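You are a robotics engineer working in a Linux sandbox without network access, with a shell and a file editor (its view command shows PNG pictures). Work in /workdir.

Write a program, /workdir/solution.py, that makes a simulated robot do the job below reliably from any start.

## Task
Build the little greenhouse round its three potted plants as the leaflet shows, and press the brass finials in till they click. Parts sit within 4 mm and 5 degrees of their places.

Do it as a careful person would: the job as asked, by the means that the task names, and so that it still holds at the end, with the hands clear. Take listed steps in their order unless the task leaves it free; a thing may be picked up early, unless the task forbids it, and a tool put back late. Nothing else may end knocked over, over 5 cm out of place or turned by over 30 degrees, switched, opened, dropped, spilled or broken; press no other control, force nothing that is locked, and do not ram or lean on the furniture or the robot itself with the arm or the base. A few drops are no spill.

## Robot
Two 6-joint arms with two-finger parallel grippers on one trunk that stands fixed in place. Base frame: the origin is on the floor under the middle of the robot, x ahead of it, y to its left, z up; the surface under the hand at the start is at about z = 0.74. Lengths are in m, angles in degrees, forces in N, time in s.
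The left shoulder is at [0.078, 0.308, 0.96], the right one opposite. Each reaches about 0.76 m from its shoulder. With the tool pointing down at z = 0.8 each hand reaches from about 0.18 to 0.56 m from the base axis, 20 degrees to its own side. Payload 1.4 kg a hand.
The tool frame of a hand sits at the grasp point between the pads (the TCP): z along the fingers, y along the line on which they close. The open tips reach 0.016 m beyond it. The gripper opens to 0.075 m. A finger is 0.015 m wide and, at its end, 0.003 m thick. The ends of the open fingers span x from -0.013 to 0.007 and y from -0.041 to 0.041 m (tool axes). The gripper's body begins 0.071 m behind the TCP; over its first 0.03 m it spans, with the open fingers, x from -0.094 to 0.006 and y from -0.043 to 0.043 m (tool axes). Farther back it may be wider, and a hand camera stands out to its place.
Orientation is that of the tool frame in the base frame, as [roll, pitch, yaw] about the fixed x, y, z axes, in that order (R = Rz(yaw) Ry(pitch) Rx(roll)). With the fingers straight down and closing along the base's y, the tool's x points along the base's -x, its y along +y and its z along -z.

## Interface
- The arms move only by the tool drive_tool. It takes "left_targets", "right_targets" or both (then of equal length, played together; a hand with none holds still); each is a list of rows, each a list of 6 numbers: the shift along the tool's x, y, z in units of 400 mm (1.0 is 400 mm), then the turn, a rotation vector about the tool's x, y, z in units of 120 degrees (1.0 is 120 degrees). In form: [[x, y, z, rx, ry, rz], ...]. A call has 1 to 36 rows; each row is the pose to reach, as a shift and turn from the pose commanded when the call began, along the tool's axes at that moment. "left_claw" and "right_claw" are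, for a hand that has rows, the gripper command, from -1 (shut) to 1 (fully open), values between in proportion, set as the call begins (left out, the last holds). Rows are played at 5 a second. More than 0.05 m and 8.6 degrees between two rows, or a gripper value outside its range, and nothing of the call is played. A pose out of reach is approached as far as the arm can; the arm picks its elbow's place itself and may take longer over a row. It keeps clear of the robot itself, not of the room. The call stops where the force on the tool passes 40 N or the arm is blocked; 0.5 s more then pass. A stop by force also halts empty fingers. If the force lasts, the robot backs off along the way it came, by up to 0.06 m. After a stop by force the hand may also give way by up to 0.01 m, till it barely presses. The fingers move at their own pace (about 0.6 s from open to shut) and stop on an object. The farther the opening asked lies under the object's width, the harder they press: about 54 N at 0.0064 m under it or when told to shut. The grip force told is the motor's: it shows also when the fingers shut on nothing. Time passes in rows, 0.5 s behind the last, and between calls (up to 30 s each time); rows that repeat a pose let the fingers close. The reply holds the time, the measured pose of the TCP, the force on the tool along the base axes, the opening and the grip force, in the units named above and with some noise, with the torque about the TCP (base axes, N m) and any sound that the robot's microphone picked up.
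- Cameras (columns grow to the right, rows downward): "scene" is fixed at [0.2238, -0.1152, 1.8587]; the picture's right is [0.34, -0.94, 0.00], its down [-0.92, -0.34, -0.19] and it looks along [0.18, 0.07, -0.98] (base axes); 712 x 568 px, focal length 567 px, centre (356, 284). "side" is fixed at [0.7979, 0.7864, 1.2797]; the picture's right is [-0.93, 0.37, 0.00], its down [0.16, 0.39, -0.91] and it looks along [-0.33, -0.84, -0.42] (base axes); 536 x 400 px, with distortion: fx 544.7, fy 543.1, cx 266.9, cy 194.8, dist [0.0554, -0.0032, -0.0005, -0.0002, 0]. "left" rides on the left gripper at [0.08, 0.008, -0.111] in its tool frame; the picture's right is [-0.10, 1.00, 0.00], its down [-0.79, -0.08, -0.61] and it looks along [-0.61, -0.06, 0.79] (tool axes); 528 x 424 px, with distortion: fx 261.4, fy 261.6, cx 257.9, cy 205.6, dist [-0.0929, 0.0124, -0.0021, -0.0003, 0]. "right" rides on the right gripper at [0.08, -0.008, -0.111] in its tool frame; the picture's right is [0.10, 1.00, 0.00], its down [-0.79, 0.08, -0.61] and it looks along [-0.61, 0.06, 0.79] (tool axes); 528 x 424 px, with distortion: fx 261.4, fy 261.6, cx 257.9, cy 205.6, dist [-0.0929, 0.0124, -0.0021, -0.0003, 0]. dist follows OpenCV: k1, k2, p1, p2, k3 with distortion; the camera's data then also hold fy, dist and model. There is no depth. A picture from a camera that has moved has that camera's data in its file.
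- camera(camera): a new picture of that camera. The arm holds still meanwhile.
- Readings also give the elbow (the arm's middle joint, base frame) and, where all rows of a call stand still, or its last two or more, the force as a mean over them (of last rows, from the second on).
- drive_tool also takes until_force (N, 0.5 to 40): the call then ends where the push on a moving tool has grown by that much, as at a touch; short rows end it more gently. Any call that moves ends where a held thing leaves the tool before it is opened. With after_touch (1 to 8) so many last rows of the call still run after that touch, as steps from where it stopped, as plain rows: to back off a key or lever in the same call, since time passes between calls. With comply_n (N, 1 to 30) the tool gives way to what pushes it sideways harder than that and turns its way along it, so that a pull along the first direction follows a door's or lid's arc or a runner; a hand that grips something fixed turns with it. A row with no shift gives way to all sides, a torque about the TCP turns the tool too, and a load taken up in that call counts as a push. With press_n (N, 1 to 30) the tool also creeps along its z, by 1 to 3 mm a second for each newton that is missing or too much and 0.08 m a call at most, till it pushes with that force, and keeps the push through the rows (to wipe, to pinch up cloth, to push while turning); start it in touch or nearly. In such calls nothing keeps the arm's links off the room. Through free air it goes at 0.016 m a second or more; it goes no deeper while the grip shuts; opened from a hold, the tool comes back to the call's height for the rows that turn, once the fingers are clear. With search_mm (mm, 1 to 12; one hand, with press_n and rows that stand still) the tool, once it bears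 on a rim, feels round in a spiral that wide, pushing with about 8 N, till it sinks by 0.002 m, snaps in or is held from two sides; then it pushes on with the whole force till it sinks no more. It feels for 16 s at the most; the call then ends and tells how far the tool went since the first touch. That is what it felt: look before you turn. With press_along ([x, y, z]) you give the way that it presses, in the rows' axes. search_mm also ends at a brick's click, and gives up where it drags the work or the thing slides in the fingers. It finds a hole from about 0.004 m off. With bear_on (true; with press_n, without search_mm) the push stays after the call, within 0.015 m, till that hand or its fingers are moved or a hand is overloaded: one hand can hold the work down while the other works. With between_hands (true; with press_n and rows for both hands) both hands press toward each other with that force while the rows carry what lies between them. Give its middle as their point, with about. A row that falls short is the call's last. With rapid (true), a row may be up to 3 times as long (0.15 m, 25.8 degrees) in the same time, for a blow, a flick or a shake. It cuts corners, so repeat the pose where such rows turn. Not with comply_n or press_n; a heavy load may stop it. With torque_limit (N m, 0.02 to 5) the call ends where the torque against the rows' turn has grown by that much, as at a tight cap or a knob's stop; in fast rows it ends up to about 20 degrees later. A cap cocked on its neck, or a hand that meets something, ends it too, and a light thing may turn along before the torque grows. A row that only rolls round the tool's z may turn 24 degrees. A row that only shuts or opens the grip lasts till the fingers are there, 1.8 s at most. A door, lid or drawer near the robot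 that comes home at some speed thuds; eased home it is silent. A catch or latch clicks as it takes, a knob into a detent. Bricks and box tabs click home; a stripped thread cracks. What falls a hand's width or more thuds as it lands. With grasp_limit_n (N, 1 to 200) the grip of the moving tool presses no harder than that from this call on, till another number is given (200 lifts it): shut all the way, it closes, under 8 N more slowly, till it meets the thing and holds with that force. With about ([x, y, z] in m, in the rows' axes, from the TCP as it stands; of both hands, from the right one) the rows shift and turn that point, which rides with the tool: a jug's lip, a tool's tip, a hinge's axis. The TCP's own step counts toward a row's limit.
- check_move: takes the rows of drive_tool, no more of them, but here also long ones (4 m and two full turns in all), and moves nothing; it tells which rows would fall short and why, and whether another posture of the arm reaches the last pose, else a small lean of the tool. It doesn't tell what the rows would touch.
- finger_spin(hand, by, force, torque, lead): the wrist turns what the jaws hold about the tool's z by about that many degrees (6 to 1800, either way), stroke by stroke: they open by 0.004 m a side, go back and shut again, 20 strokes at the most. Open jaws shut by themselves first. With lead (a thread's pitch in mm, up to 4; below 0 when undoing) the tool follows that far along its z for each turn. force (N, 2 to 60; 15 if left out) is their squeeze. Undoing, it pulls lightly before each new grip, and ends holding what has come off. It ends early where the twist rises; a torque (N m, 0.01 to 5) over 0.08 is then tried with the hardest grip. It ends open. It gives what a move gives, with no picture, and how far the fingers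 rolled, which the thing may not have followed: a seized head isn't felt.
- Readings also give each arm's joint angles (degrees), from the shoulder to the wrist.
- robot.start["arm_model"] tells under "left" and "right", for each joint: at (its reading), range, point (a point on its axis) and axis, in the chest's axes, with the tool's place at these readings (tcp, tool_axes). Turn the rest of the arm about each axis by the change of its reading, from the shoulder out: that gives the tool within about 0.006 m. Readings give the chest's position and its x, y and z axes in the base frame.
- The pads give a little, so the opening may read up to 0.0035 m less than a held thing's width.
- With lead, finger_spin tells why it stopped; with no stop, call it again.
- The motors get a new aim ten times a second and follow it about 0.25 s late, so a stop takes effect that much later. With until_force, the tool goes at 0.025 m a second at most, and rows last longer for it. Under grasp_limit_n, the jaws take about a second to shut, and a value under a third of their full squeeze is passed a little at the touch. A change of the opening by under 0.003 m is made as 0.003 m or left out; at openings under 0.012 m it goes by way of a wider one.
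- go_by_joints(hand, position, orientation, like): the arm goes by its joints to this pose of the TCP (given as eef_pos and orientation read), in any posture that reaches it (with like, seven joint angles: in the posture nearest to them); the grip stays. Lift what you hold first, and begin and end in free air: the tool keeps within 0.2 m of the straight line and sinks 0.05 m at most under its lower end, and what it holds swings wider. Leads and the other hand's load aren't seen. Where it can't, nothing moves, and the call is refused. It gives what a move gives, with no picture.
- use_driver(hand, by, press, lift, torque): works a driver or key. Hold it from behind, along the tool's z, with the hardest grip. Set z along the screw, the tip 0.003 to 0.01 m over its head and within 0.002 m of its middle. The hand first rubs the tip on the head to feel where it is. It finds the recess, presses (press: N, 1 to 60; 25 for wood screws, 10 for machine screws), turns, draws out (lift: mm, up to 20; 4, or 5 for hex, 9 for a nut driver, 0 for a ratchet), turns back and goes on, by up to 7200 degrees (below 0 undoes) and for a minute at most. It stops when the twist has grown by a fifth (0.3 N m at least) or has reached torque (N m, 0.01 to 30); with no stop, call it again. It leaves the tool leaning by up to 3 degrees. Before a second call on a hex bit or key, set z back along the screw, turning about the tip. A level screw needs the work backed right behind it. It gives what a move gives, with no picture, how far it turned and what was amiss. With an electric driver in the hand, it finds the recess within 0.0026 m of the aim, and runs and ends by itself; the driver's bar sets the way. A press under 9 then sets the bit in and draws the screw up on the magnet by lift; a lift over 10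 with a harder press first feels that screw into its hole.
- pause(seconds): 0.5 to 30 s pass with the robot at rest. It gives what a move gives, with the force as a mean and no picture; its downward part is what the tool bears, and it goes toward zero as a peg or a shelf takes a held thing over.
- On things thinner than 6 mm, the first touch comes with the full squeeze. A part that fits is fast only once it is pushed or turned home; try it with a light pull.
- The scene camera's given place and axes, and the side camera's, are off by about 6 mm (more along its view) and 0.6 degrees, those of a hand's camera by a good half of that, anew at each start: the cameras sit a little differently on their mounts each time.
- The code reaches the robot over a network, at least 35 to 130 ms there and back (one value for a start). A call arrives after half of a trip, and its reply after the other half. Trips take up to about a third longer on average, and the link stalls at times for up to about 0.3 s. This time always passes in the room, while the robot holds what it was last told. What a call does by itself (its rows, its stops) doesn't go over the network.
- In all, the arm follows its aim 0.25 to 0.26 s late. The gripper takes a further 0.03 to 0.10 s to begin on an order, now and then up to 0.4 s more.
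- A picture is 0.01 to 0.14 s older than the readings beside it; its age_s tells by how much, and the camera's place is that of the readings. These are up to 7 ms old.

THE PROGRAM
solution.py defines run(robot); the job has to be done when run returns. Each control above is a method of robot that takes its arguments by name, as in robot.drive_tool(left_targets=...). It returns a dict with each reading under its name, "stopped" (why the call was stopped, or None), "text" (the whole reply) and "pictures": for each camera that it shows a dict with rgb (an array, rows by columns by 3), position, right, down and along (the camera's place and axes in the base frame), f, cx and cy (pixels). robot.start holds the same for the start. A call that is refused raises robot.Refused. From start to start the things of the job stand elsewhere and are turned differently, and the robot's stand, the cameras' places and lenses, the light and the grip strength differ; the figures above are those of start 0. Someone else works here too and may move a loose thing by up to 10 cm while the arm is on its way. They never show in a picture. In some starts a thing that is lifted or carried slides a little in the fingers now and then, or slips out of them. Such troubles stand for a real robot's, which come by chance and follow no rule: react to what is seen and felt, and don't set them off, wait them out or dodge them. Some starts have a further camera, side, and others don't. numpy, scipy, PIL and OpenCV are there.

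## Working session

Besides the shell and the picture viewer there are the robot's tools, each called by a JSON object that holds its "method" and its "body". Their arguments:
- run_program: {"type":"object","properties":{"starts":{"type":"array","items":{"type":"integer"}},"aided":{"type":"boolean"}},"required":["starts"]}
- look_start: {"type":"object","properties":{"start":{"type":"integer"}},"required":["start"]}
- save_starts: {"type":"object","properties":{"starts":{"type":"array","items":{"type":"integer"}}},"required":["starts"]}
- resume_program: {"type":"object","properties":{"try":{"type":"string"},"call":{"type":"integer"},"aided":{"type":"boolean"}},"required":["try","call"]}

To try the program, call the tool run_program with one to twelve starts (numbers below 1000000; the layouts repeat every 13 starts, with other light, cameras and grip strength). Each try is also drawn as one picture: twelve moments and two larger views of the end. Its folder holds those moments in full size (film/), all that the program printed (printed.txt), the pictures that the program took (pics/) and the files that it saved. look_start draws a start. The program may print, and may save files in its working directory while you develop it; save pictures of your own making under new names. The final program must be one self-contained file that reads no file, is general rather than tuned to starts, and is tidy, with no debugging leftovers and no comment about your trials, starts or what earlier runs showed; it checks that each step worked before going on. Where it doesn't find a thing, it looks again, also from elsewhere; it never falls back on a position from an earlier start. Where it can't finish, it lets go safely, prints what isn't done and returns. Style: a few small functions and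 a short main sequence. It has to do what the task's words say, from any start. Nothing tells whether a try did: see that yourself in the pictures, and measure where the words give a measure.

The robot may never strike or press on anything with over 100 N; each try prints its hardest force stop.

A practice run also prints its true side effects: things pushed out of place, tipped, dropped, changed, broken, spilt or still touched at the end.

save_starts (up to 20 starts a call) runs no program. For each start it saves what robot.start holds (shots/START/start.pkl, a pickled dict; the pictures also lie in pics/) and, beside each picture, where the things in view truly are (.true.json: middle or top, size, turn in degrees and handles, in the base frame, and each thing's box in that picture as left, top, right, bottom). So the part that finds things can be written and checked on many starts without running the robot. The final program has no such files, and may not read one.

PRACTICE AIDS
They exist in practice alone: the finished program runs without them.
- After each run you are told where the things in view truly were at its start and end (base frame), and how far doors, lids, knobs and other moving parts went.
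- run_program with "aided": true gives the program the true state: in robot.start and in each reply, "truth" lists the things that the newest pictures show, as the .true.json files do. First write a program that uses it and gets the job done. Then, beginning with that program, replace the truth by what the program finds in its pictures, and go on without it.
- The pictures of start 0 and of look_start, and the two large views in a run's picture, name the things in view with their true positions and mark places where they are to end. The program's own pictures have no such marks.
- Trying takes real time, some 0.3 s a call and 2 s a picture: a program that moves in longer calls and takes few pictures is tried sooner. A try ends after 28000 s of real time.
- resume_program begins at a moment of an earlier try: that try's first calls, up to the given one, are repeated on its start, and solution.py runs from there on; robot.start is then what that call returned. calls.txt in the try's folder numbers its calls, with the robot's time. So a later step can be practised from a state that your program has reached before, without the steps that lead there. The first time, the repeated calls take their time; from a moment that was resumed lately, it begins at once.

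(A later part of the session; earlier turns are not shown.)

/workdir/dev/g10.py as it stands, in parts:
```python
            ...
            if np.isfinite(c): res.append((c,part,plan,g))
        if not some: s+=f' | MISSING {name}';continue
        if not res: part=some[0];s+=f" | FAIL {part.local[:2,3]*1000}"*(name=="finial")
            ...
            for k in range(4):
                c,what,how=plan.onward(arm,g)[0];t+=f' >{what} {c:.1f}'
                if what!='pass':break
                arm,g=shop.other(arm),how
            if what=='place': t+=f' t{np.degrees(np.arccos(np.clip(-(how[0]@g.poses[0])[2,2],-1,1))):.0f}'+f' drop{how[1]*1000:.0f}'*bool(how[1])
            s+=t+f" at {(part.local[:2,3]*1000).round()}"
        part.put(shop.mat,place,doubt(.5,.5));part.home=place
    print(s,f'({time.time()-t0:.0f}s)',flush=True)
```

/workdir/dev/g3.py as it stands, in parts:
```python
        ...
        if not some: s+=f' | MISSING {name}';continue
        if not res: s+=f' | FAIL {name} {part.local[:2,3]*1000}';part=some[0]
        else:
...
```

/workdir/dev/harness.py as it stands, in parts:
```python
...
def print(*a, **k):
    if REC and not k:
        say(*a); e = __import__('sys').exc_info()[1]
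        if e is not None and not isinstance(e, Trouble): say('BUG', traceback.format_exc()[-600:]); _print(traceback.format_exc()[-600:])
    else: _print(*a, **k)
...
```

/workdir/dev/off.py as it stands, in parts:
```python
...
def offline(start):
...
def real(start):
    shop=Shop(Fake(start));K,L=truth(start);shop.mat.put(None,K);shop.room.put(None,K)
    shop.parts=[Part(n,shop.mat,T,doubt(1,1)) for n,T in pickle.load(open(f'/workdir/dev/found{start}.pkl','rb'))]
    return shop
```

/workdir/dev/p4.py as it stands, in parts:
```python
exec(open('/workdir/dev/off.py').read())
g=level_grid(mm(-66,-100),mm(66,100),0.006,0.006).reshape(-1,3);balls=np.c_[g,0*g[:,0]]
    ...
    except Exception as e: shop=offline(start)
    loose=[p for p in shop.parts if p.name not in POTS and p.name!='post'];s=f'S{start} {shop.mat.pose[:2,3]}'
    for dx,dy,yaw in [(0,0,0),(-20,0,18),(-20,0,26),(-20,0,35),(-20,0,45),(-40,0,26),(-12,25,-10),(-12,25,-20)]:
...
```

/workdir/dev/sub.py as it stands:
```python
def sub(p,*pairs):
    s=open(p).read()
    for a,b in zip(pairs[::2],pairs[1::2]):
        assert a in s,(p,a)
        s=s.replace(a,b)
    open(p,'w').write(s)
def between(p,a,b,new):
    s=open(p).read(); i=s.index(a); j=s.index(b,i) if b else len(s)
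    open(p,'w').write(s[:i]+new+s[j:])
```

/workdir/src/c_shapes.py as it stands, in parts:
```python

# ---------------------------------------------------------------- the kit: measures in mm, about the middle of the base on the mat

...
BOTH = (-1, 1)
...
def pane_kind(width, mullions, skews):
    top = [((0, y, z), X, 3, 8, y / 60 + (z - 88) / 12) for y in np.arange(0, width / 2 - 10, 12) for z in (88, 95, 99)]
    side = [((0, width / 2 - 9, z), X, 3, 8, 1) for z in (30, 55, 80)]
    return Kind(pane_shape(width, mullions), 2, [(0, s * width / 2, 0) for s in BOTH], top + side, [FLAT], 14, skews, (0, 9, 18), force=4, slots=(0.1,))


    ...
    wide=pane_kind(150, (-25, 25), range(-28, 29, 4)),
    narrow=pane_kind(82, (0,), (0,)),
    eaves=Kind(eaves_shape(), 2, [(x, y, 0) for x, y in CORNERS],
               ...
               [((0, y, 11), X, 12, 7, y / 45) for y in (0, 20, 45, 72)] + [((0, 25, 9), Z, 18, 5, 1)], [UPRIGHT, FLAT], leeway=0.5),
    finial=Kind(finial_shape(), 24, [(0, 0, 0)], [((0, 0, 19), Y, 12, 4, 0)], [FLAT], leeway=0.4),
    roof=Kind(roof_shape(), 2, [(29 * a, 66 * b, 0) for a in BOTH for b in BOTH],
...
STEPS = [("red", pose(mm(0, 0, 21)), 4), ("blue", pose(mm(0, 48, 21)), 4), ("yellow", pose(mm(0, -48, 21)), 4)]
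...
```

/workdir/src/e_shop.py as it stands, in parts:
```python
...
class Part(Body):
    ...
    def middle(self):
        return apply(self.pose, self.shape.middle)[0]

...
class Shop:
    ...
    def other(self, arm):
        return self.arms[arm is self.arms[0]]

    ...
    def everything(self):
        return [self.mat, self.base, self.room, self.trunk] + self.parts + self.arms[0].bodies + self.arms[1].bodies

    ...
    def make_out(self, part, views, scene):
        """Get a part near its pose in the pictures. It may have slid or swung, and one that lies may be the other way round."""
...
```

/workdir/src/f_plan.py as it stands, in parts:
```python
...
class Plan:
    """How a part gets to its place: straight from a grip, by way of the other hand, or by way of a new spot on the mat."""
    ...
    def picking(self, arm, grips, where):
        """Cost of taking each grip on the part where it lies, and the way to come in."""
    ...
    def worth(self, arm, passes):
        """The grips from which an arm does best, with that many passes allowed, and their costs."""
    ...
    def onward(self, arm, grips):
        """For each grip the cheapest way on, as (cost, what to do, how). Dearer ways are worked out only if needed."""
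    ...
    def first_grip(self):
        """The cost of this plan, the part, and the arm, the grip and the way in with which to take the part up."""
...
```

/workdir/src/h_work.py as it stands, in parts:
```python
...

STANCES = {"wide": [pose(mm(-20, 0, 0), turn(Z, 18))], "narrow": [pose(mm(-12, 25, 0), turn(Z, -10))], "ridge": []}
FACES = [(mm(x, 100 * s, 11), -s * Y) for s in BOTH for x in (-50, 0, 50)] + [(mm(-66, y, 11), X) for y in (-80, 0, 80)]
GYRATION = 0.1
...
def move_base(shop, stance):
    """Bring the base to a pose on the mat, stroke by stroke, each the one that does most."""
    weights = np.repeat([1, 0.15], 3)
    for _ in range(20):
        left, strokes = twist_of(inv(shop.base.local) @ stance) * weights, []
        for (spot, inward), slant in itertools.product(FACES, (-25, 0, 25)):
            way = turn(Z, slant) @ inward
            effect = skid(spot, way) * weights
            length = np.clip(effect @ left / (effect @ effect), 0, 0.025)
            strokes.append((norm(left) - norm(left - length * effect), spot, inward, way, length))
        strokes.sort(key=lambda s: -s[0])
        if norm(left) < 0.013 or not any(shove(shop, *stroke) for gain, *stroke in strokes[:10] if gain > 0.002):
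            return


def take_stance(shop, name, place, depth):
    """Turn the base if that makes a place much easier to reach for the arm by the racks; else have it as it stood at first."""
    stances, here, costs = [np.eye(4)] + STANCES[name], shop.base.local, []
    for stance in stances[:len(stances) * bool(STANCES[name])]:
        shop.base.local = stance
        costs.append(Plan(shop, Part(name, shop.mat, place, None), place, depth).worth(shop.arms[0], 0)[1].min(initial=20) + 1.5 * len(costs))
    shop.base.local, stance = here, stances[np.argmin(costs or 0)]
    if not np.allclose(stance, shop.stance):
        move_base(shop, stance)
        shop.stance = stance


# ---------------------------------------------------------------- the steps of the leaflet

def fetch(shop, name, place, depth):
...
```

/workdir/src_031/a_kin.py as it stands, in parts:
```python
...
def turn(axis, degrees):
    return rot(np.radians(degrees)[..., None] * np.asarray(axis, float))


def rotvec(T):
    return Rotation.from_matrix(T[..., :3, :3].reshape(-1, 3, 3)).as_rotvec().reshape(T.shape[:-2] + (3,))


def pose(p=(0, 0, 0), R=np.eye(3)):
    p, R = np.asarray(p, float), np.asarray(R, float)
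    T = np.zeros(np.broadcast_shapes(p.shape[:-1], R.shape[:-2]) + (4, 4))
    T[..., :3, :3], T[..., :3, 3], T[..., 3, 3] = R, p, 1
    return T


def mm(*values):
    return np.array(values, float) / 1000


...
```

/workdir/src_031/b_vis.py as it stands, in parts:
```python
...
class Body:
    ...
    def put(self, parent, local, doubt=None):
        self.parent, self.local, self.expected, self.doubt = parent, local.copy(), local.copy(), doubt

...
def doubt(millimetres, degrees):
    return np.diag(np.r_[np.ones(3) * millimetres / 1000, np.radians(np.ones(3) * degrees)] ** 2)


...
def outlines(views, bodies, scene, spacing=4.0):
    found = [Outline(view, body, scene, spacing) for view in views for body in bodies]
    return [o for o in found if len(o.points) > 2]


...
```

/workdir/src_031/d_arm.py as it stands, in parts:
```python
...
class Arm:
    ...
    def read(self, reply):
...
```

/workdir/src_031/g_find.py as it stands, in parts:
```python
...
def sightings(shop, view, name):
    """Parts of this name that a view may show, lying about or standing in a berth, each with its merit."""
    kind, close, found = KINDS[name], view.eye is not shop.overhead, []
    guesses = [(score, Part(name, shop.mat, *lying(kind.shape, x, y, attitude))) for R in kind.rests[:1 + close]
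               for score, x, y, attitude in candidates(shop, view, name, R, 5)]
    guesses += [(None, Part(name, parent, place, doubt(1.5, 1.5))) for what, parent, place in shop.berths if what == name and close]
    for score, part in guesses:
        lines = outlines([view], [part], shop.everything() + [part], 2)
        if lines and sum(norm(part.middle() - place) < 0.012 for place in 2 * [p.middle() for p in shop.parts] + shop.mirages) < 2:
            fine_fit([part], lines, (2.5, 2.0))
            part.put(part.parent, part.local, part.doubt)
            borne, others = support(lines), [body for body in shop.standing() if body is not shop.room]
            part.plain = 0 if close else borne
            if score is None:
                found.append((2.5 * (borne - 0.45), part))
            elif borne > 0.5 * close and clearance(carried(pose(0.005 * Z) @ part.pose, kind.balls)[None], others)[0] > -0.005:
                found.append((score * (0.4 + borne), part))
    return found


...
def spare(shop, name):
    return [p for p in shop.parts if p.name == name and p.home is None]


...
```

```bash
cd /workdir && cat > /tmp/e.py <<'EOF'
exec(open('/workdir/dev/sub.py').read())
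F='/workdir/src/f_plan.py';H='/workdir/src/h_work.py';E='/workdir/src/e_shop.py';G='/workdir/src/g_find.py';C='/workdir/src/c_shapes.py'
sub(C,'y / 60 + (z - 88) / 12','(y / 40) ** 2 + (z - 88) / 12')
sub(H,'STANCES = {"wide": [pose(mm(-20, 0, 0), turn(Z, 18))], "narrow": [pose(mm(-12, 25, 0), turn(Z, -10))], "ridge": []}',
 '''# Shifts (mm) and turns of the base that may help with a step. From the ridge on it stands as it stood at first.
STANCES = {"wide": [(-20, 0, 20), (-20, 0, 31), (-20, 0, 42)], "narrow": [(-12, 25, -10)], "ridge": []}''')
between(H,'def take_stance(','# -----------------------------------','''def take_stance(shop, name, place, depth):
    """Turn the base as far as it pays for reaching a place with the arm by the racks."""
    here, options = shop.base.local, []
    for x, y, yaw in [(0, 0, 0)] + STANCES[name]:
        shop.base.local = pose(mm(x, y, 0), turn(Z, yaw))
        reach = Plan(shop, Part(name, shop.mat, place, None), place, depth).worth(shop.arms[0], 0)[1].min(initial=20)
        options.append((reach + 0.04 * abs(yaw) + 0.5 * bool(yaw), shop.base.local))
    shop.base.local, stance = here, min(options, key=lambda o: o[0])[1]
    if not np.allclose(stance, shop.stance):
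        move_base(shop, stance)
        shop.stance = stance


''')
sub(G,'''    for score, part in guesses:
        lines = outlines([view], [part], shop.everything() + [part], 2)
''','''    for score, part in guesses:
        if score is None and part.parent is shop.mat and outlines([view], [part], shop.everything() + [part], 2):
            shop.make_out(part, [view], shop.everything() + [part])
        lines = outlines([view], [part], shop.everything() + [part], 2)
''')
EOF
python /tmp/e.py && cat > dev/p5.py <<'EOF'
exec(open('/workdir/dev/off.py').read())
def move_base(shop,stance): shop.base.local=stance
for start in map(int,sys.argv[1:]):
    try: shop=real(start)
    except: shop=offline(start)
    s=f'S{start} {shop.mat.pose[:2,3]}';t0=time.time()
    for name,place,depth in STEPS:
        res=[];some=[p for p in shop.parts if p.name==name and p.home is None]
        if name in STANCES and not any(p.name==name and p.home is not None for p in shop.parts):
            take_stance(shop,name,place,depth/1000);s+=f' [Y{np.degrees(rotvec(shop.base.local)[2]):.0f}]'
        for part in some:
            plan=Plan(shop,part,place,depth/1000)
            c,_,*g=plan.first_grip()
            if np.isfinite(c): res.append((c,part,plan,g))
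        if not some: s+=f' | MISSING {name}';continue
        if not res: s+=f' | FAIL {name} {part.local[:2,3]*1000}';part=some[0]
        else:
            c,part,plan,(arm,g,way)=min(res,key=lambda r:r[0]);t=f' | {name[:3]} {c:.1f}{arm.hand[0]} t{np.degrees(np.arccos(np.clip(-(part.pose@g.poses[0])[2,2],-1,1))):.0f}'+f' sk{g.skews[0]:.0f} y{g.poses[0][1,3]*1000:.0f}'*bool(g.skews[0]);c0=c
            for k in range(4):
                c,what,how=plan.onward(arm,g)[0];t+=f' >{what} {c:.1f}'
                if what!='pass':break
                arm,g=shop.other(arm),how
            if what=='place': t+=f' drop{how[1]*1000:.0f}'*bool(how[1])
            if c0>5.5 or k or what!='place': s+=t
        part.put(shop.base,place,doubt(.5,.5));part.home=place
    print(s,f'({time.time()-t0:.0f}s)',flush=True)
EOF
(timeout 570 python dev/p5.py 0 2 3 7 > /tmp/o1 2>&1 & timeout 570 python dev/p5.py 6 10 11 4 > /tmp/o2 2>&1; wait; cat /tmp/o1 /tmp/o2)
```

```text
S0 [ 0.56 -0.12] | red 5.7l t23 >park 4.3 | pos 9.2r t68 >place 6.2 | pos 9.4l t68 >place 7.2 [Y42] | wid 7.6l t53 sk-8 y30 >place 4.4 | wid 8.1l t53 sk-20 y18 >place 4.0 [Y-10] | nar 8.8l t45 >pass 8.8 >place 2.4 drop9 [Y0] | rid 11.8r t67 >place 8.1 | fin 8.5l t0 >park 7.6 | fin 19.4l t38 >park 9.3 (58s)
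S2 [ 0.51 -0.12] | pos 5.6l t60 >place 3.9 [Y31] | wid 5.9l t45 sk-12 y18 >place 3.3 [Y-10] [Y0] | fin 7.8l t0 >park 7.2 (65s)
S3 [0.56 0.04] [Y31] | wid 6.6l t45 sk-16 y30 >place 3.7 | wid 5.8l t38 sk-24 y5 >place 2.6 [Y-10] | nar 13.1l t23 >pass 13.1 >pass 7.1 >place 1.6 [Y0] | rid 8.8r t60 >place 6.9 | fin 8.0l t0 >park 7.4 | fin 7.3l t15 >place 6.3 (61s)
S7 [ 0.56 -0.07] | pos 12.1l t75 >place 9.3 [Y42] | wid 6.7l t45 sk-12 y42 >place 4.2 | wid 7.2l t45 sk-24 y18 >place 3.4 [Y-10] | nar 7.7l t60 >place 5.1 drop9 [Y0] | rid 8.0r t60 >place 6.0 (60s)
S6 [ 0.56 -0.02] | pos 7.4l t68 >place 5.2 [Y42] | wid 6.0l t45 sk-12 y18 >place 3.5 | wid 6.2l t38 sk-24 y29 >place 2.9 [Y-10] [Y0] | rid 14.9r t5 >park 12.8 | fin 8.8l t7 >park 8.0 | roo 6.4l t75 >place 3.5 (57s)
S10 [0.56 0.04] [Y31] | wid 6.6l t45 sk-16 y30 >place 3.7 | wid 5.8l t38 sk-24 y5 >place 2.6 [Y-10] | nar 13.1l t23 >pass 13.1 >pass 7.1 >place 1.6 [Y0] | rid 12.5r t30 >park 12.2 | fin 8.0l t0 >park 7.4 | fin 10.1l t1 >place 5.4 (53s)
S11 [0.51 0.04] [Y31] [Y-10] [Y0] | rid 4.9r t0 >park 4.8 | fin 5.9r t0 >place 5.3 | fin 10.4l t30 >park 9.1 (61s)
S4 [ 0.46 -0.07] | pos 5.6l t60 >place 3.4 [Y20] [Y-10] [Y0] | MISSING finial (78s)
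```

```bash
cd /workdir && sed -i 's/narrow=pane_kind(82, (0,), (0,))/narrow=pane_kind(82, (0,), range(-16, 17, 4))/' src/c_shapes.py && cat > dev/p6.py <<'EOF'
exec(open('/workdir/dev/off.py').read())
TAB={'narrow':[(0,0,0),(-12,25,-10),(-35,25,-10),(-35,0,0),(-35,25,-22),(-35,0,-22)],'eaves':[(-12,25,-10),(-35,25,-10)],'gable':[(0,0,0),(-12,25,-10),(-35,25,-10)],
 'ridge':[(0,0,0),(-35,25,-10),(-35,0,0),(0,0,-20),(-35,0,-20)],'finial':[(0,0,0),(-35,25,-10),(-35,0,0),(-35,0,-20)],'roof':[(0,0,0),(-35,0,0)]}
for start in map(int,sys.argv[1:]):
    shop=real(start);print(f'S{start} {shop.mat.pose[:2,3]}');seen=set()
    for name,place,depth in STEPS:
        if name in TAB and name not in seen:
            seen.add(name);s='   '+name
            for x,y,yaw in TAB[name]:
                shop.base.local=pose(mm(x,y,0),turn(Z,float(yaw)));s+=f' | {x},{y},{yaw}:'
                for n,p,d in STEPS:
                    if n==name:
                        plan=Plan(shop,Part(name,shop.mat,p,None),p,d/1000)
                        s+=' '+'/'.join('%.1f'%plan.worth(a,0)[1].min(initial=99) for a in shop.arms[:1 if name in('narrow','gable') else 2]).replace('99.0','-')
            print(s,flush=True)
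        some=[p for p in shop.parts if p.name==name and p.home is None]
        if some: some[0].put(shop.base,place,doubt(.5,.5));some[0].home=place
EOF
(timeout 570 python dev/p6.py 0 6 2 > /tmp/o1 2>&1 & timeout 570 python dev/p6.py 3 11 1 > /tmp/o2 2>&1; wait; cat /tmp/o1 /tmp/o2)
```

```text
S0 [ 0.56 -0.12]
   narrow | 0,0,0: 10.9 3.8 | -12,25,-10: 7.1 3.1 | -35,25,-10: 6.3 2.5 | -35,0,0: 9.8 3.1 | -35,25,-22: 4.8 2.6 | -35,0,-22: 5.8 3.1
   eaves | -12,25,-10: 2.3/1.3 | -35,25,-10: 1.9/1.0
   gable | 0,0,0: 6.4 2.6 | -12,25,-10: 3.8 1.9 | -35,25,-10: 3.4 1.7
   ridge | 0,0,0: 7.7/6.2 | -35,25,-10: 10.1/1.2 | -35,0,0: 4.2/1.2 | 0,0,-20: 10.3/1.7 | -35,0,-20: 10.2/0.9
   finial | 0,0,0: -/0.8 2.2/- | -35,25,-10: -/0.6 1.7/- | -35,0,0: -/0.6 1.9/- | -35,0,-20: -/0.6 2.1/-
   roof | 0,0,0: 5.3/1.3 1.5/0.7 | -35,0,0: 3.5/1.0 1.3/0.5
S6 [ 0.56 -0.02]
   narrow | 0,0,0: 6.0 2.4 | -12,25,-10: 3.3 1.6 | -35,25,-10: 3.1 1.5 | -35,0,0: 5.0 1.6 | -35,25,-22: 2.4 1.6 | -35,0,-22: 2.8 1.7
   eaves | -12,25,-10: 1.5/1.4 | -35,25,-10: 1.2/1.4
   gable | 0,0,0: 3.2 1.2 | -12,25,-10: 1.9 1.2 | -35,25,-10: 1.8 0.9
   ridge | 0,0,0: 5.1/5.2 | -35,25,-10: 7.0/2.1 | -35,0,0: 3.2/2.5 | 0,0,-20: 10.3/2.3 | -35,0,-20: 10.3/1.4
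   finial | 0,0,0: -/1.3 1.2/- | -35,25,-10: -/0.8 0.9/- | -35,0,0: -/0.9 0.9/- | -35,0,-20: -/0.7 1.2/-
   roof | 0,0,0: 2.4/2.0 1.1/1.0 | -35,0,0: 1.8/1.5 1.0/0.9
S2 [ 0.51 -0.12]
   narrow | 0,0,0: 9.2 2.8 | -12,25,-10: 5.8 2.1 | -35,25,-10: 5.3 1.6 | -35,0,0: 8.6 2.4 | -35,25,-22: 3.4 1.7 | -35,0,-22: 4.6 2.4
   eaves | -12,25,-10: 1.8/1.0 | -35,25,-10: 1.5/1.0
   gable | 0,0,0: 5.1 1.9 | -12,25,-10: 3.2 1.2 | -35,25,-10: 2.7 1.0
   ridge | 0,0,0: 3.8/1.0 | -35,25,-10: 3.6/0.6 | -35,0,0: 2.8/0.6 | 0,0,-20: 10.2/0.8 | -35,0,-20: 10.2/0.6
   finial | 0,0,0: -/0.6 1.3/- | -35,25,-10: -/0.4 1.1/- | -35,0,0: -/0.5 1.2/- | -35,0,-20: -/0.4 1.3/-
   roof | 0,0,0: 2.8/0.9 1.3/0.5 | -35,0,0: 2.4/0.8 1.1/0.5
S3 [0.56 0.04]
   narrow | 0,0,0: 4.4 1.6 | -12,25,-10: 2.5 1.6 | -35,25,-10: 2.4 1.3 | -35,0,0: 3.2 1.3 | -35,25,-22: 1.6 1.4 | -35,0,-22: 1.9 1.6
   eaves | -12,25,-10: 1.3/1.9 | -35,25,-10: 1.2/1.5
   gable | 0,0,0: 2.6 1.0 | -12,25,-10: 1.2 0.9 | -35,25,-10: 1.2 0.8
   ridge | 0,0,0: 5.4/5.2 | -35,25,-10: 7.2/2.6 | -35,0,0: 1.7/3.4 | 0,0,-20: 10.4/2.6 | -35,0,-20: 11.1/1.9
   finial | 0,0,0: -/1.3 1.2/- | -35,25,-10: -/1.2 0.8/- | -35,0,0: -/1.1 0.9/- | -35,0,-20: -/0.8 0.9/-
   roof | 0,0,0: 1.8/2.4 0.9/1.2 | -35,0,0: 1.2/1.9 0.8/1.0
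S11 [0.51 0.04]
   narrow | 0,0,0: 3.1 0.9 | -12,25,-10: 1.6 0.7 | -35,25,-10: 1.5 0.7 | -35,0,0: 2.5 0.7 | -35,25,-22: 1.3 0.7 | -35,0,-22: 1.4 0.7
   eaves | -12,25,-10: 0.9/1.4 | -35,25,-10: 0.9/1.3
   gable | 0,0,0: 1.4 0.7 | -12,25,-10: 0.9 0.7 | -35,25,-10: 0.9 0.5
   ridge | 0,0,0: 1.2/2.7 | -35,25,-10: 0.9/1.6 | -35,0,0: 1.1/1.8 | 0,0,-20: 12.2/1.7 | -35,0,-20: 4.3/1.2
   finial | 0,0,0: -/0.8 0.7/- | -35,25,-10: -/0.8 0.6/- | -35,0,0: -/0.7 0.6/- | -35,0,-20: -/0.6 0.6/-
   roof | 0,0,0: 1.1/1.8 0.7/1.0 | -35,0,0: 0.9/1.1 0.5/0.9
S1 [ 0.46 -0.02]
   narrow | 0,0,0: 3.2 0.7 | -12,25,-10: 1.7 0.7 | -35,25,-10: 1.6 0.5 | -35,0,0: 2.8 0.5 | -35,25,-22: 1.3 0.6 | -35,0,-22: 1.5 0.7
   eaves | -12,25,-10: 1.0/1.0 | -35,25,-10: 1.0/1.0
   gable | 0,0,0: 1.7 0.6 | -12,25,-10: 0.9 0.5 | -35,25,-10: 0.9 0.5
   ridge | 0,0,0: 1.1/0.9 | -35,25,-10: 0.8/0.7 | -35,0,0: 0.8/0.6 | 0,0,-20: 3.7/0.8 | -35,0,-20: 1.0/0.7
   finial | 0,0,0: -/0.5 0.6/- | -35,25,-10: -/0.5 0.5/- | -35,0,0: -/0.4 0.5/- | -35,0,-20: -/0.4 0.6/-
   roof | 0,0,0: 1.1/0.9 0.7/0.5 | -35,0,0: 0.9/0.8 0.5/0.5
```

```bash
cd /workdir && cat > /tmp/e.py <<'EOF'
exec(open('/workdir/dev/sub.py').read())
H='/workdir/src/h_work.py'
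sub(H,'From the ridge on it stands as it stood at first.','For the roof it stands as it stood at first.','"narrow": [(-12, 25, -10)], "ridge": []}','"narrow": [(-15, 20, -12), (-15, 20, -22)], "roof": []}',
 '[(mm(-66, y, 11), X) for y in (-80, 0, 80)]','[(mm(66 * s, y, 11), -s * X) for s in BOTH for y in (-80, 0, 80)]','strokes[:10]','strokes[:16]')
EOF
python /tmp/e.py; (timeout 570 python dev/p5.py 0 2 3 7 12 > /tmp/o1 2>&1 & timeout 570 python dev/p5.py 6 10 11 8 5 > /tmp/o2 2>&1; wait; cat /tmp/o1 /tmp/o2)
```

```text
S0 [ 0.56 -0.12] | red 5.7l t23 >park 4.3 | pos 9.2r t68 >place 6.2 | pos 9.4l t68 >place 7.2 [Y42] | wid 7.6l t53 sk-8 y30 >place 4.4 | wid 8.1l t53 sk-20 y18 >place 4.0 [Y-22] | fin 8.4l t0 >park 7.5 | fin 19.8l t38 >park 9.7 [Y0] (84s)
S2 [ 0.51 -0.12] | pos 5.6l t60 >place 3.9 [Y31] | wid 5.9l t45 sk-12 y18 >place 3.3 [Y-22] | fin 8.1l t0 >park 7.5 [Y0] (90s)
S3 [0.56 0.04] [Y31] | wid 6.6l t45 sk-16 y30 >place 3.7 | wid 5.8l t38 sk-24 y5 >place 2.6 [Y-22] | fin 8.4l t0 >park 7.8 | fin 17.2l t0 >park 7.5 [Y0] (70s)
S7 [ 0.56 -0.07] | pos 12.1l t75 >place 9.3 [Y42] | wid 6.7l t45 sk-12 y42 >place 4.2 | wid 7.2l t45 sk-24 y18 >place 3.4 [Y-22] [Y0] (70s)
S12 [ 0.56 -0.02] | pos 7.4l t68 >place 5.2 [Y42] | wid 6.0l t45 sk-12 y18 >place 3.5 | wid 6.2l t38 sk-24 y29 >place 2.9 [Y-22] | FAIL finial [ 98.6  130.41] [Y0] | roo 5.7l t75 >place 2.8 (64s)
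S6 [ 0.56 -0.02] | pos 7.4l t68 >place 5.2 [Y42] | wid 6.0l t45 sk-12 y18 >place 3.5 | wid 6.2l t38 sk-24 y29 >place 2.9 [Y-22] | rid 8.4r t46 >place 1.9 | fin 8.9l t7 >park 8.1 [Y0] | roo 6.4l t75 >place 3.5 (77s)
S10 [0.56 0.04] [Y31] | wid 6.6l t45 sk-16 y30 >place 3.7 | wid 5.8l t38 sk-24 y5 >place 2.6 [Y-22] | fin 8.4l t0 >park 7.8 | fin 10.0l t1 >place 5.3 [Y0] (68s)
S11 [0.51 0.04] [Y31] [Y-12] | fin 5.9r t0 >place 5.3 | fin 11.4l t37 >park 9.8 [Y0] (82s)
S8 [ 0.51 -0.07] | pos 7.9l t68 >place 5.6 [Y31] [Y-22] | MISSING finial [Y0] (82s)
S5 [ 0.51 -0.02] [Y31] [Y-22] [Y0] | roo 6.8r t8 >park 6.8 (73s)
```

```bash
cd /workdir && sed -i 's/\[((0, 0, 19), Y, 12, 4, 0)\], \[FLAT\]/[((0, 0, 19), Y, 12, 4, 0), ((0, 0, 17), Z, 34, 4, 2)], [FLAT]/' src/c_shapes.py && cat > dev/p7.py <<'EOF'
exec(open('/workdir/dev/off.py').read())
for start in map(int,sys.argv[1:]):
    shop=real(start);s=f'S{start} {shop.mat.pose[:2,3]}';t0=time.time();shop.base.local=pose(mm(-15,20,0),turn(Z,-22.))
    for name,place,depth in STEPS[:15]:
        some=[p for p in shop.parts if p.name==name and p.home is None]
        if some: some[0].put(shop.base,place,doubt(.5,.5));some[0].home=place
    for part in spare(shop,'finial'):
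        s+=f'\n   at {(part.middle()[:2]-shop.mat.pose[:2,3])*1000} yaw {np.degrees(np.arctan2(part.local[1,2],part.local[0,2])):.0f}:'
        for name,place,depth in STEPS[15:17]:
            plan=Plan(shop,part,place,depth/1000);c,_,*g=plan.first_grip()
            if not np.isfinite(c): s+=' FAIL';continue
            arm,g,way=g;T=part.pose@g.poses[0];s+=f' | {c:.1f}{arm.hand[0]} w{g.widths[0]*1000:.0f} t{np.degrees(np.arccos(np.clip(-T[2,2],-1,1))):.0f} pick {plan.picking(arm,g,part.pose)[0][0]:.1f}'
            c,what,how=plan.onward(arm,g)[0];s+=f' >{what} {c:.1f}'
    print(s,f'({time.time()-t0:.0f}s)',flush=True)
EOF
(timeout 570 python dev/p7.py 0 1 2 3 4 5 12 > /tmp/o1 2>&1 & timeout 570 python dev/p7.py 6 7 8 9 10 11 > /tmp/o2 2>&1; wait; cat /tmp/o1 /tmp/o2); ls dev/found12.pkl
```

```text
S0 [ 0.56 -0.12]
   at [-80.45 330.62] yaw -166: | 9.1l w34 t0 pick 0.6 >park 8.5 | 9.9l w34 t0 pick 0.6 >park 9.3
   at [-199.7  252.3] yaw 28: | 8.4l w12 t0 pick 0.9 >park 7.5 | 5.7l w12 t15 pick 1.3 >place 4.4 (16s)
S1 [ 0.46 -0.02]
   at [-198.49  288.55] yaw 180: | 9.0l w34 t0 pick 0.6 >park 8.4 | 9.1l w34 t0 pick 0.6 >park 8.5
   at [-17.3 322.9] yaw -82: | 8.0l w12 t0 pick 0.6 >park 7.4 | 4.8l w12 t38 pick 2.1 >place 2.6 (18s)
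S2 [ 0.51 -0.12]
   at [-175.11  451.81] yaw -127: | 8.1l w12 t0 pick 0.6 >park 7.5 | 5.1l w12 t30 pick 1.3 >place 3.8
   at [-243.17  294.05] yaw 81: | 8.1l w12 t0 pick 0.6 >park 7.5 | 5.1l w12 t30 pick 1.3 >place 3.8 (15s)
S3 [0.56 0.04]
   at [-122.16  326.39] yaw 130: | 8.4l w12 t0 pick 0.6 >park 7.8 | 3.9l w12 t38 pick 1.6 >place 2.2
   at [-17.92 150.3 ] yaw -142: | 17.5l w12 t0 pick 9.7 >park 7.8 | 17.2l w12 t0 pick 9.7 >park 7.5 (14s)
S4 [ 0.46 -0.07]
   at [-166.21  116.42] yaw -113: | 3.8r w12 t38 pick 1.6 >place 2.2 | 4.7l w12 t38 pick 2.0 >place 2.6 (5s)
S5 [ 0.51 -0.02]
   at [-185.47  116.34] yaw 152: | 4.5r w12 t30 pick 1.4 >place 3.2 | 5.3l w12 t30 pick 1.4 >place 3.9
   at [-208.16  312.05] yaw -72: | 8.4l w12 t7 pick 0.8 >park 7.6 | 5.1l w12 t30 pick 1.8 >place 3.3 (18s)
Traceback (most recent call last):
  File "/workdir/dev/p7.py", line 3, in <module>
    shop=real(start);s=f'S{start} {shop.mat.pose[:2,3]}';t0=time.time();shop.base.local=pose(mm(-15,20,0),turn(Z,-22.))
  File "<string>", line 36, in real
FileNotFoundError: [Errno 2] No such file or directory: '/workdir/dev/found12.pkl'
S6 [ 0.56 -0.02]
   at [  1.72 326.14] yaw -171: | 9.7l w34 t7 pick 0.8 >park 8.9 | 5.2l w12 t45 pick 2.4 >place 2.8
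   at [-149.61  105.95] yaw 94: | 8.6l w12 t0 pick 0.6 >park 7.9 | 5.0l w12 t37 pick 1.6 >place 3.3 (14s)
S7 [ 0.56 -0.07]
   at [-125.69  102.57] yaw -176: | 4.0r w12 t45 pick 2.3 >place 1.7 | 9.6l w12 t23 pick 1.2 >park 8.4
   at [-231.55  198.53] yaw -136: | 6.2r w12 t60 pick 4.8 >place 1.4 | 4.5l w12 t45 pick 2.5 >place 2.0 (10s)
S8 [ 0.51 -0.07]
   at [-158.98  331.44] yaw -132: | 3.8r w12 t38 pick 1.7 >place 2.2 | 4.8l w12 t38 pick 1.7 >place 3.2 (2s)
S9 [0.46 0.04]
   at [-194.64  169.49] yaw 41: | 8.0l w12 t0 pick 0.6 >park 7.4 | 5.1l w12 t30 pick 1.8 >place 3.3
   at [-197.17  262.4 ] yaw 129: | 9.4l w12 t7 pick 1.8 >park 7.6 | 9.4l w12 t7 pick 1.8 >park 7.6 (15s)
S10 [0.56 0.04]
   at [-119.01  398.87] yaw 25: | 12.7l w12 t1 pick 4.7 >park 8.1 | 10.0l w12 t1 pick 4.7 >place 5.3
   at [-255.95  381.76] yaw 81: | 8.4l w12 t0 pick 0.6 >park 7.8 | 4.7l w12 t37 pick 2.0 >place 2.6 (13s)
S11 [0.51 0.04]
   at [-77.59 158.86] yaw -46: | 9.5l w12 t30 pick 1.4 >park 8.2 | 9.5l w12 t30 pick 1.4 >park 8.2
   at [-197.07   57.28] yaw -11: | 5.9r w12 t0 pick 0.6 >place 5.3 | 8.1r w12 t0 pick 0.6 >park 7.4 (30s)ls: cannot access 'dev/found12.pkl': No such file or directory
```

```bash
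cd /workdir && sed -i 's/((0, 0, 17), Z, 34, 4, 2)/((0, 0, 17), Z, 34, 4, 6)/' src/c_shapes.py && sed -i 's/"roof": \[\]}/"finial": []}/; s/For the roof it stands as it stood at first/From the finials on it stands as it stood at first/' src/h_work.py && python dev/build.py dev/harness.py && python -c "import ast;ast.parse(open('solution.py').read())" && df -h /workdir | tail -1 && du -sh runs
```

```text
/dev/vda        252G  7.7G   74G  10% /
6.2G	runs
```

{"method": "run_program", "body": {"starts": [39,42,51,47]}}

```text
start 39: the program ran to its end; ended at 3562 s after 2166 calls; force stops 0; side effects: none; picture: runs/032_start39/film.png
truly, at the start (base frame, m): small aloe pot middle [0.428, -0.05, 0.778], turned -70.0 degrees; small moss pot middle [0.546, 0.198, 0.778], turned 32.0 degrees; small houseleek pot middle [0.428, -0.193, 0.778], turned -149.0 degrees; corner post middle [0.66, 0.25, 0.816], turned -90.0 degrees; corner post middle [0.6, 0.25, 0.816], turned -90.0 degrees; corner post middle [0.54, 0.25, 0.816], turned -90.0 degrees; corner post middle [0.48, 0.25, 0.816], turned -90.0 degrees; wide pane middle [0.67, 0.11, 0.798], turned -90.0 degrees; narrow pane middle [0.566, 0.11, 0.798], turned -90.0 degrees; wide pane middle [0.618, 0.11, 0.798], turned -90.0 degrees; narrow pane middle [0.514, 0.11, 0.798], turned -90.0 degrees; eaves frame middle [0.625, -0.37, 0.755], turned -90.0 degrees; ridge bar middle [0.447, -0.475, 0.758], turned 0.0 degrees; gable middle [0.455, 0.11, 0.776], turned -90.0 degrees; roof pane middle [0.495, -0.34, 0.758], turned -90.0 degrees; gable middle [0.395, 0.11, 0.776], turned -90.0 degrees
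truly, at the end (base frame, m): small aloe pot middle [0.553, -0.057, 0.799], turned -78.0 degrees; small moss pot middle [0.554, -0.105, 0.799], turned 155.0 degrees; small houseleek pot middle [0.554, -0.153, 0.799], turned -167.0 degrees; corner post middle [0.508, -0.025, 0.82], turned -90.0 degrees; corner post middle [0.6, -0.025, 0.82], turned -90.0 degrees; corner post middle [0.509, -0.185, 0.82], turned -180.0 degrees; corner post middle [0.601, -0.185, 0.82], turned -180.0 degrees; wide pane middle [0.509, -0.104, 0.819], turned -90.0 degrees; narrow pane middle [0.555, -0.025, 0.819], turned 0.0 degrees; wide pane middle [0.601, -0.104, 0.819], turned -90.0 degrees; narrow pane middle [0.555, -0.185, 0.819], turned -180.0 degrees; eaves frame middle [0.554, -0.105, 0.876], turned -90.0 degrees; ridge bar middle [0.435, -0.092, 0.767], turned -139.0 degrees; gable middle [0.554, -0.062, 0.885], turned 0.0 degrees; roof pane middle [0.49, -0.335, 0.758], turned -88.0 degrees; gable middle [0.554, -0.171, 0.899], turned -180.0 degrees
[83] A setback: no clear way for the left arm.
[448] REPLY drive_tool stopped in row 3 (left hand): the arm was blocked (hand on something outside); the commanded pose is now the measured one None
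[450] REPLY drive_tool stopped in row 4 (left hand): the arm was blocked (hand on something outside); the commanded pose is now the measured one None
[562] A setback: the wide does not go in.
[646] A setback: the wide is stuck.
[652] A setback: the wide is out of reach.
[660] A setback: the wide is out of reach.
[667] A setback: the wide is not where it was seen.
[1281] A setback: the finial is out of reach.
[1311] A setback: something is in the way of laying the finial down.
[1392] A setback: the finial does not go in.
[1461] A setback: the finial does not go in.
[1504] A setback: the finial does not go in.
[1550] A setback: the finial does not go in.
[1592] A setback: the finial does not go in.
[1634] A setback: the finial does not go in.
[1677] A setback: the finial does not go in.
[1719] A setback: the finial does not go in.
[1765] A setback: the finial does not go in.
[1802] A setback: the finial does not go in.
[1841] A setback: the finial does not go in.
[1879] A setback: the finial does not go in.
[1923] A setback: the finial does not go in.
[1965] A setback: the finial does not go in.
[2011] A setback: the finial does not go in.
[2052] A setback: the finial does not go in.
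[2149] A setback: the finial does not go in.
[2149] FAILED
[2166] END 15 t=3562 real=3332

start 42: the program ran to its end; ended at 1353 s after 774 calls; force stops 0; side effects: none; picture: runs/032_start42/film.png
truly, at the start (base frame, m): small aloe pot middle [0.325, -0.042, 0.769], turned 122.0 degrees; small moss pot middle [0.35, 0.262, 0.778], turned -89.0 degrees; small houseleek pot middle [0.405, -0.034, 0.778], turned 113.0 degrees; corner post middle [0.66, 0.4, 0.816], turned -90.0 degrees; corner post middle [0.6, 0.4, 0.816], turned -90.0 degrees; corner post middle [0.54, 0.4, 0.816], turned -90.0 degrees; corner post middle [0.48, 0.4, 0.816], turned -90.0 degrees; wide pane middle [0.67, 0.26, 0.798], turned -90.0 degrees; narrow pane middle [0.566, 0.26, 0.798], turned -90.0 degrees; wide pane middle [0.618, 0.26, 0.798], turned -90.0 degrees; narrow pane middle [0.514, 0.26, 0.798], turned -90.0 degrees; eaves frame middle [0.637, -0.274, 0.755], turned 3.0 degrees; ridge bar middle [0.42, -0.321, 0.758], turned -3.0 degrees; gable middle [0.455, 0.26, 0.776], turned -90.0 degrees; roof pane middle [0.495, -0.19, 0.758], turned -90.0 degrees; gable middle [0.395, 0.26, 0.776], turned -90.0 degrees
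truly, at the end (base frame, m): small aloe pot middle [0.526, 0.079, 0.799], turned 165.0 degrees; small moss pot middle [0.55, 0.038, 0.799], turned -90.0 degrees; small houseleek pot middle [0.575, -0.004, 0.799], turned 98.0 degrees; corner post middle [0.469, 0.081, 0.82], turned -148.0 degrees; corner post middle [0.546, 0.131, 0.82], turned -57.0 degrees; corner post middle [0.554, -0.054, 0.82], turned -58.0 degrees; corner post middle [0.632, -0.005, 0.82], turned -58.0 degrees; wide pane middle [0.59, 0.063, 0.819], turned -58.0 degrees; narrow pane middle [0.564, 0.26, 0.798], turned -90.0 degrees; wide pane middle [0.591, 0.268, 0.805], turned -90.0 degrees; narrow pane middle [0.514, 0.26, 0.798], turned -90.0 degrees; eaves frame middle [0.637, -0.274, 0.755], turned 3.0 degrees; ridge bar middle [0.42, -0.321, 0.758], turned -3.0 degrees; gable middle [0.455, 0.26, 0.776], turned -90.0 degrees; roof pane middle [0.495, -0.19, 0.758], turned -90.0 degrees; gable middle [0.395, 0.26, 0.776], turned -90.0 degrees
[428] REPLY drive_tool stopped in row 6 (left hand): the held thing left the tool; the commanded pose is now the measured one None
[429] A setback: the wide has slipped out.
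[664] A setback: no wide is in sight.
[717] A setback: no wide is in sight.
[770] A setback: no wide is in sight.
[770] FAILED
[774] END 8 t=1353 real=1145

start 51: the program ran to its end; ended at 2156 s after 1225 calls; force stops 0; side effects: none; picture: runs/032_start51/film.png
truly, at the start (base frame, m): small aloe pot middle [0.415, -0.11, 0.778], turned -131.0 degrees; small moss pot middle [0.414, 0.098, 0.778], turned -69.0 degrees; small houseleek pot middle [0.326, -0.069, 0.769], turned -41.0 degrees; corner post middle [0.66, 0.35, 0.816], turned -90.0 degrees; corner post middle [0.6, 0.35, 0.816], turned -90.0 degrees; corner post middle [0.54, 0.35, 0.816], turned -90.0 degrees; corner post middle [0.48, 0.35, 0.816], turned -90.0 degrees; wide pane middle [0.67, 0.21, 0.798], turned -90.0 degrees; narrow pane middle [0.566, 0.21, 0.798], turned -90.0 degrees; wide pane middle [0.618, 0.21, 0.798], turned -90.0 degrees; narrow pane middle [0.514, 0.21, 0.798], turned -90.0 degrees; eaves frame middle [0.621, -0.232, 0.755], turned 80.0 degrees; ridge bar middle [0.429, -0.38, 0.758], turned -18.0 degrees; gable middle [0.455, 0.21, 0.776], turned -90.0 degrees; roof pane middle [0.483, -0.245, 0.758], turned 94.0 degrees; gable middle [0.395, 0.21, 0.776], turned -90.0 degrees
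truly, at the end (base frame, m): small aloe pot middle [0.523, 0.031, 0.799], turned -93.0 degrees; small moss pot middle [0.552, -0.007, 0.799], turned -5.0 degrees; small houseleek pot middle [0.581, -0.043, 0.799], turned -5.0 degrees; corner post middle [0.466, 0.026, 0.82], turned -141.0 degrees; corner post middle [0.537, 0.084, 0.82], turned -51.0 degrees; corner post middle [0.567, -0.098, 0.82], turned -51.0 degrees; corner post middle [0.638, -0.039, 0.82], turned -51.0 degrees; wide pane middle [0.665, 0.21, 0.798], turned -90.0 degrees; narrow pane middle [0.561, 0.212, 0.798], turned -90.0 degrees; wide pane middle [0.587, 0.023, 0.819], turned -50.0 degrees; narrow pane middle [0.509, 0.211, 0.798], turned -90.0 degrees; eaves frame middle [0.623, -0.239, 0.755], turned 81.0 degrees; ridge bar middle [0.429, -0.379, 0.758], turned -18.0 degrees; gable middle [0.45, 0.211, 0.776], turned -90.0 degrees; roof pane middle [0.482, -0.244, 0.758], turned 95.0 degrees; gable middle [0.39, 0.21, 0.776], turned -90.0 degrees
.
[849] REPLY drive_tool stopped in row 8 (left hand): the held thing left the tool; the commanded pose is now the measured one None
[850] A setback: the wide has slipped out.
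[869] REPLY drive_tool stopped in row 7 (left hand): the held thing left the tool; the commanded pose is now the measured one None
[870] A setback: the wide has slipped out.
[887] REPLY drive_tool stopped in row 9 (left hand): the held thing left the tool; the commanded pose is now the measured one None
[888] A setback: the wide has slipped out.
[909] REPLY drive_tool stopped in row 7 (left hand): the held thing left the tool; the commanded pose is now the measured one None
[910] A setback: the wide has slipped out.
[931] REPLY drive_tool stopped in row 8 (left hand): the held thing left the tool; the commanded pose is now the measured one None
[932] A setback: the wide has slipped out.
[953] REPLY drive_tool stopped in row 9 (left hand): the held thing left the tool; the commanded pose is now the measured one None
[954] A setback: the wide has slipped out.
[971] REPLY drive_tool stopped in row 7 (left hand): the held thing left the tool; the commanded pose is now the measured one None
[972] A setback: the wide has slipped out.
[996] REPLY drive_tool stopped in row 2 (left hand): the held thing left the tool; the commanded pose is now the measured one None
[997] A setback: the wide has slipped out.
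[1019] REPLY drive_tool stopped in row 9 (left hand): the held thing left the tool; the commanded pose is now the measured one None
[1020] A setback: the wide has slipped out.
[1041] REPLY drive_tool stopped in row 7 (left hand): the held thing left the tool; the commanded pose is now the measured one None
[1042] A setback: the wide has slipped out.
[1068] A setback: the wide is stuck.
[1076] A setback: the wide is not where it was seen.
[1102] A setback: the wide is stuck.
[1114] A setback: the wide is not where it was seen.
[1139] REPLY drive_tool stopped in row 7 (left hand): the held thing left the tool; the commanded pose is now the measured one None
[1140] A setback: the wide has slipped out.
[1165] A setback: the wide is stuck.
[1180] A setback: the wide no longer shows.
[1188] A setback: the wide no longer shows.
[1199] A setback: the wide is not where it was seen.
[1222] REPLY drive_tool stopped in row 7 (left hand): the held thing left the tool; the commanded pose is now the measured one None
[1223] A setback: the wide has slipped out.
[1223] FAILED
[1225] END 8 t=2156 real=1808

start 47: the program ran to its end; ended at 3479 s after 2042 calls; force stops 1, the hardest at 40 N; side effects: none; picture: runs/032_start47/film.png
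truly, at the start (base frame, m): small aloe pot middle [0.275, -0.035, 0.769], turned -112.0 degrees; small moss pot middle [0.366, 0.05, 0.778], turned -149.0 degrees; small houseleek pot middle [0.554, -0.215, 0.778], turned -91.0 degrees; corner post middle [0.61, 0.3, 0.816], turned -90.0 degrees; corner post middle [0.55, 0.3, 0.816], turned -90.0 degrees; corner post middle [0.49, 0.3, 0.816], turned -90.0 degrees; corner post middle [0.43, 0.3, 0.816], turned -90.0 degrees; wide pane middle [0.62, 0.16, 0.798], turned -90.0 degrees; narrow pane middle [0.516, 0.16, 0.798], turned -90.0 degrees; wide pane middle [0.568, 0.16, 0.798], turned -90.0 degrees; narrow pane middle [0.464, 0.16, 0.798], turned -90.0 degrees; eaves frame middle [0.57, -0.371, 0.755], turned -96.0 degrees; ridge bar middle [0.397, -0.425, 0.758], turned 0.0 degrees; gable middle [0.405, 0.16, 0.776], turned -90.0 degrees; roof pane middle [0.445, -0.29, 0.758], turned -90.0 degrees; gable middle [0.345, 0.16, 0.776], turned -90.0 degrees
truly, at the end (base frame, m): small aloe pot middle [0.507, -0.012, 0.799], turned -136.0 degrees; small moss pot middle [0.508, -0.06, 0.799], turned 123.0 degrees; small houseleek pot middle [0.509, -0.107, 0.799], turned 40.0 degrees; corner post middle [0.461, 0.019, 0.82], turned -178.0 degrees; corner post middle [0.553, 0.022, 0.82], turned -88.0 degrees; corner post middle [0.467, -0.141, 0.82], turned -178.0 degrees; corner post middle [0.559, -0.138, 0.82], turned -88.0 degrees; wide pane middle [0.464, -0.06, 0.819], turned -88.0 degrees; narrow pane middle [0.508, 0.021, 0.819], turned 2.0 degrees; wide pane middle [0.556, -0.057, 0.819], turned -88.0 degrees; narrow pane middle [0.513, -0.139, 0.819], turned 2.0 degrees; eaves frame middle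 [0.51, -0.059, 0.876], turned -88.0 degrees; ridge bar middle [0.511, -0.059, 0.921], turned 92.0 degrees; gable middle [0.508, 0.007, 0.899], turned 2.0 degrees; roof pane middle [0.444, -0.289, 0.758], turned -90.0 degrees; gable middle [0.513, -0.125, 0.899], turned -178.0 degrees
[1069] A setback: the eaves is stuck.
[1297] A setback: no clear way for the left arm.
[1350] A setback: the finial is not where it was seen.
[1366] A setback: the finial is out of reach.
[1376] A setback: the finial is not where it was seen.
[1449] A setback: the finial is not where it was seen.
[1482] A setback: the finial is stuck.
[1492] A setback: the finial is not where it was seen.
[1558] A setback: the finial is out of reach.
[1568] A setback: the finial is not where it was seen.
[1581] A setback: the finial is not where it was seen.
[1652] A setback: the finial is not where it was seen.
[1665] A setback: the finial is not where it was seen.
[1741] A setback: the finial is not where it was seen.
[1752] A setback: the finial is not where it was seen.
[1816] A setback: the finial is out of reach.
[1825] A setback: the finial is not where it was seen.
[1836] A setback: the finial is not where it was seen.
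[1926] REPLY drive_tool stopped in row 1 (right hand): the force on the tool passed its limit at 40 N (the readings are from after the stop); the comm
[1929] A setback: the fingers have missed the finial.
[1945] A setback: the finial is not where it was seen.
[1956] A setback: the finial is not where it was seen.
[2037] A setback: the fingers do not get round the finial.
[2037] FAILED
[2042] END 15 t=3479 real=2814
```

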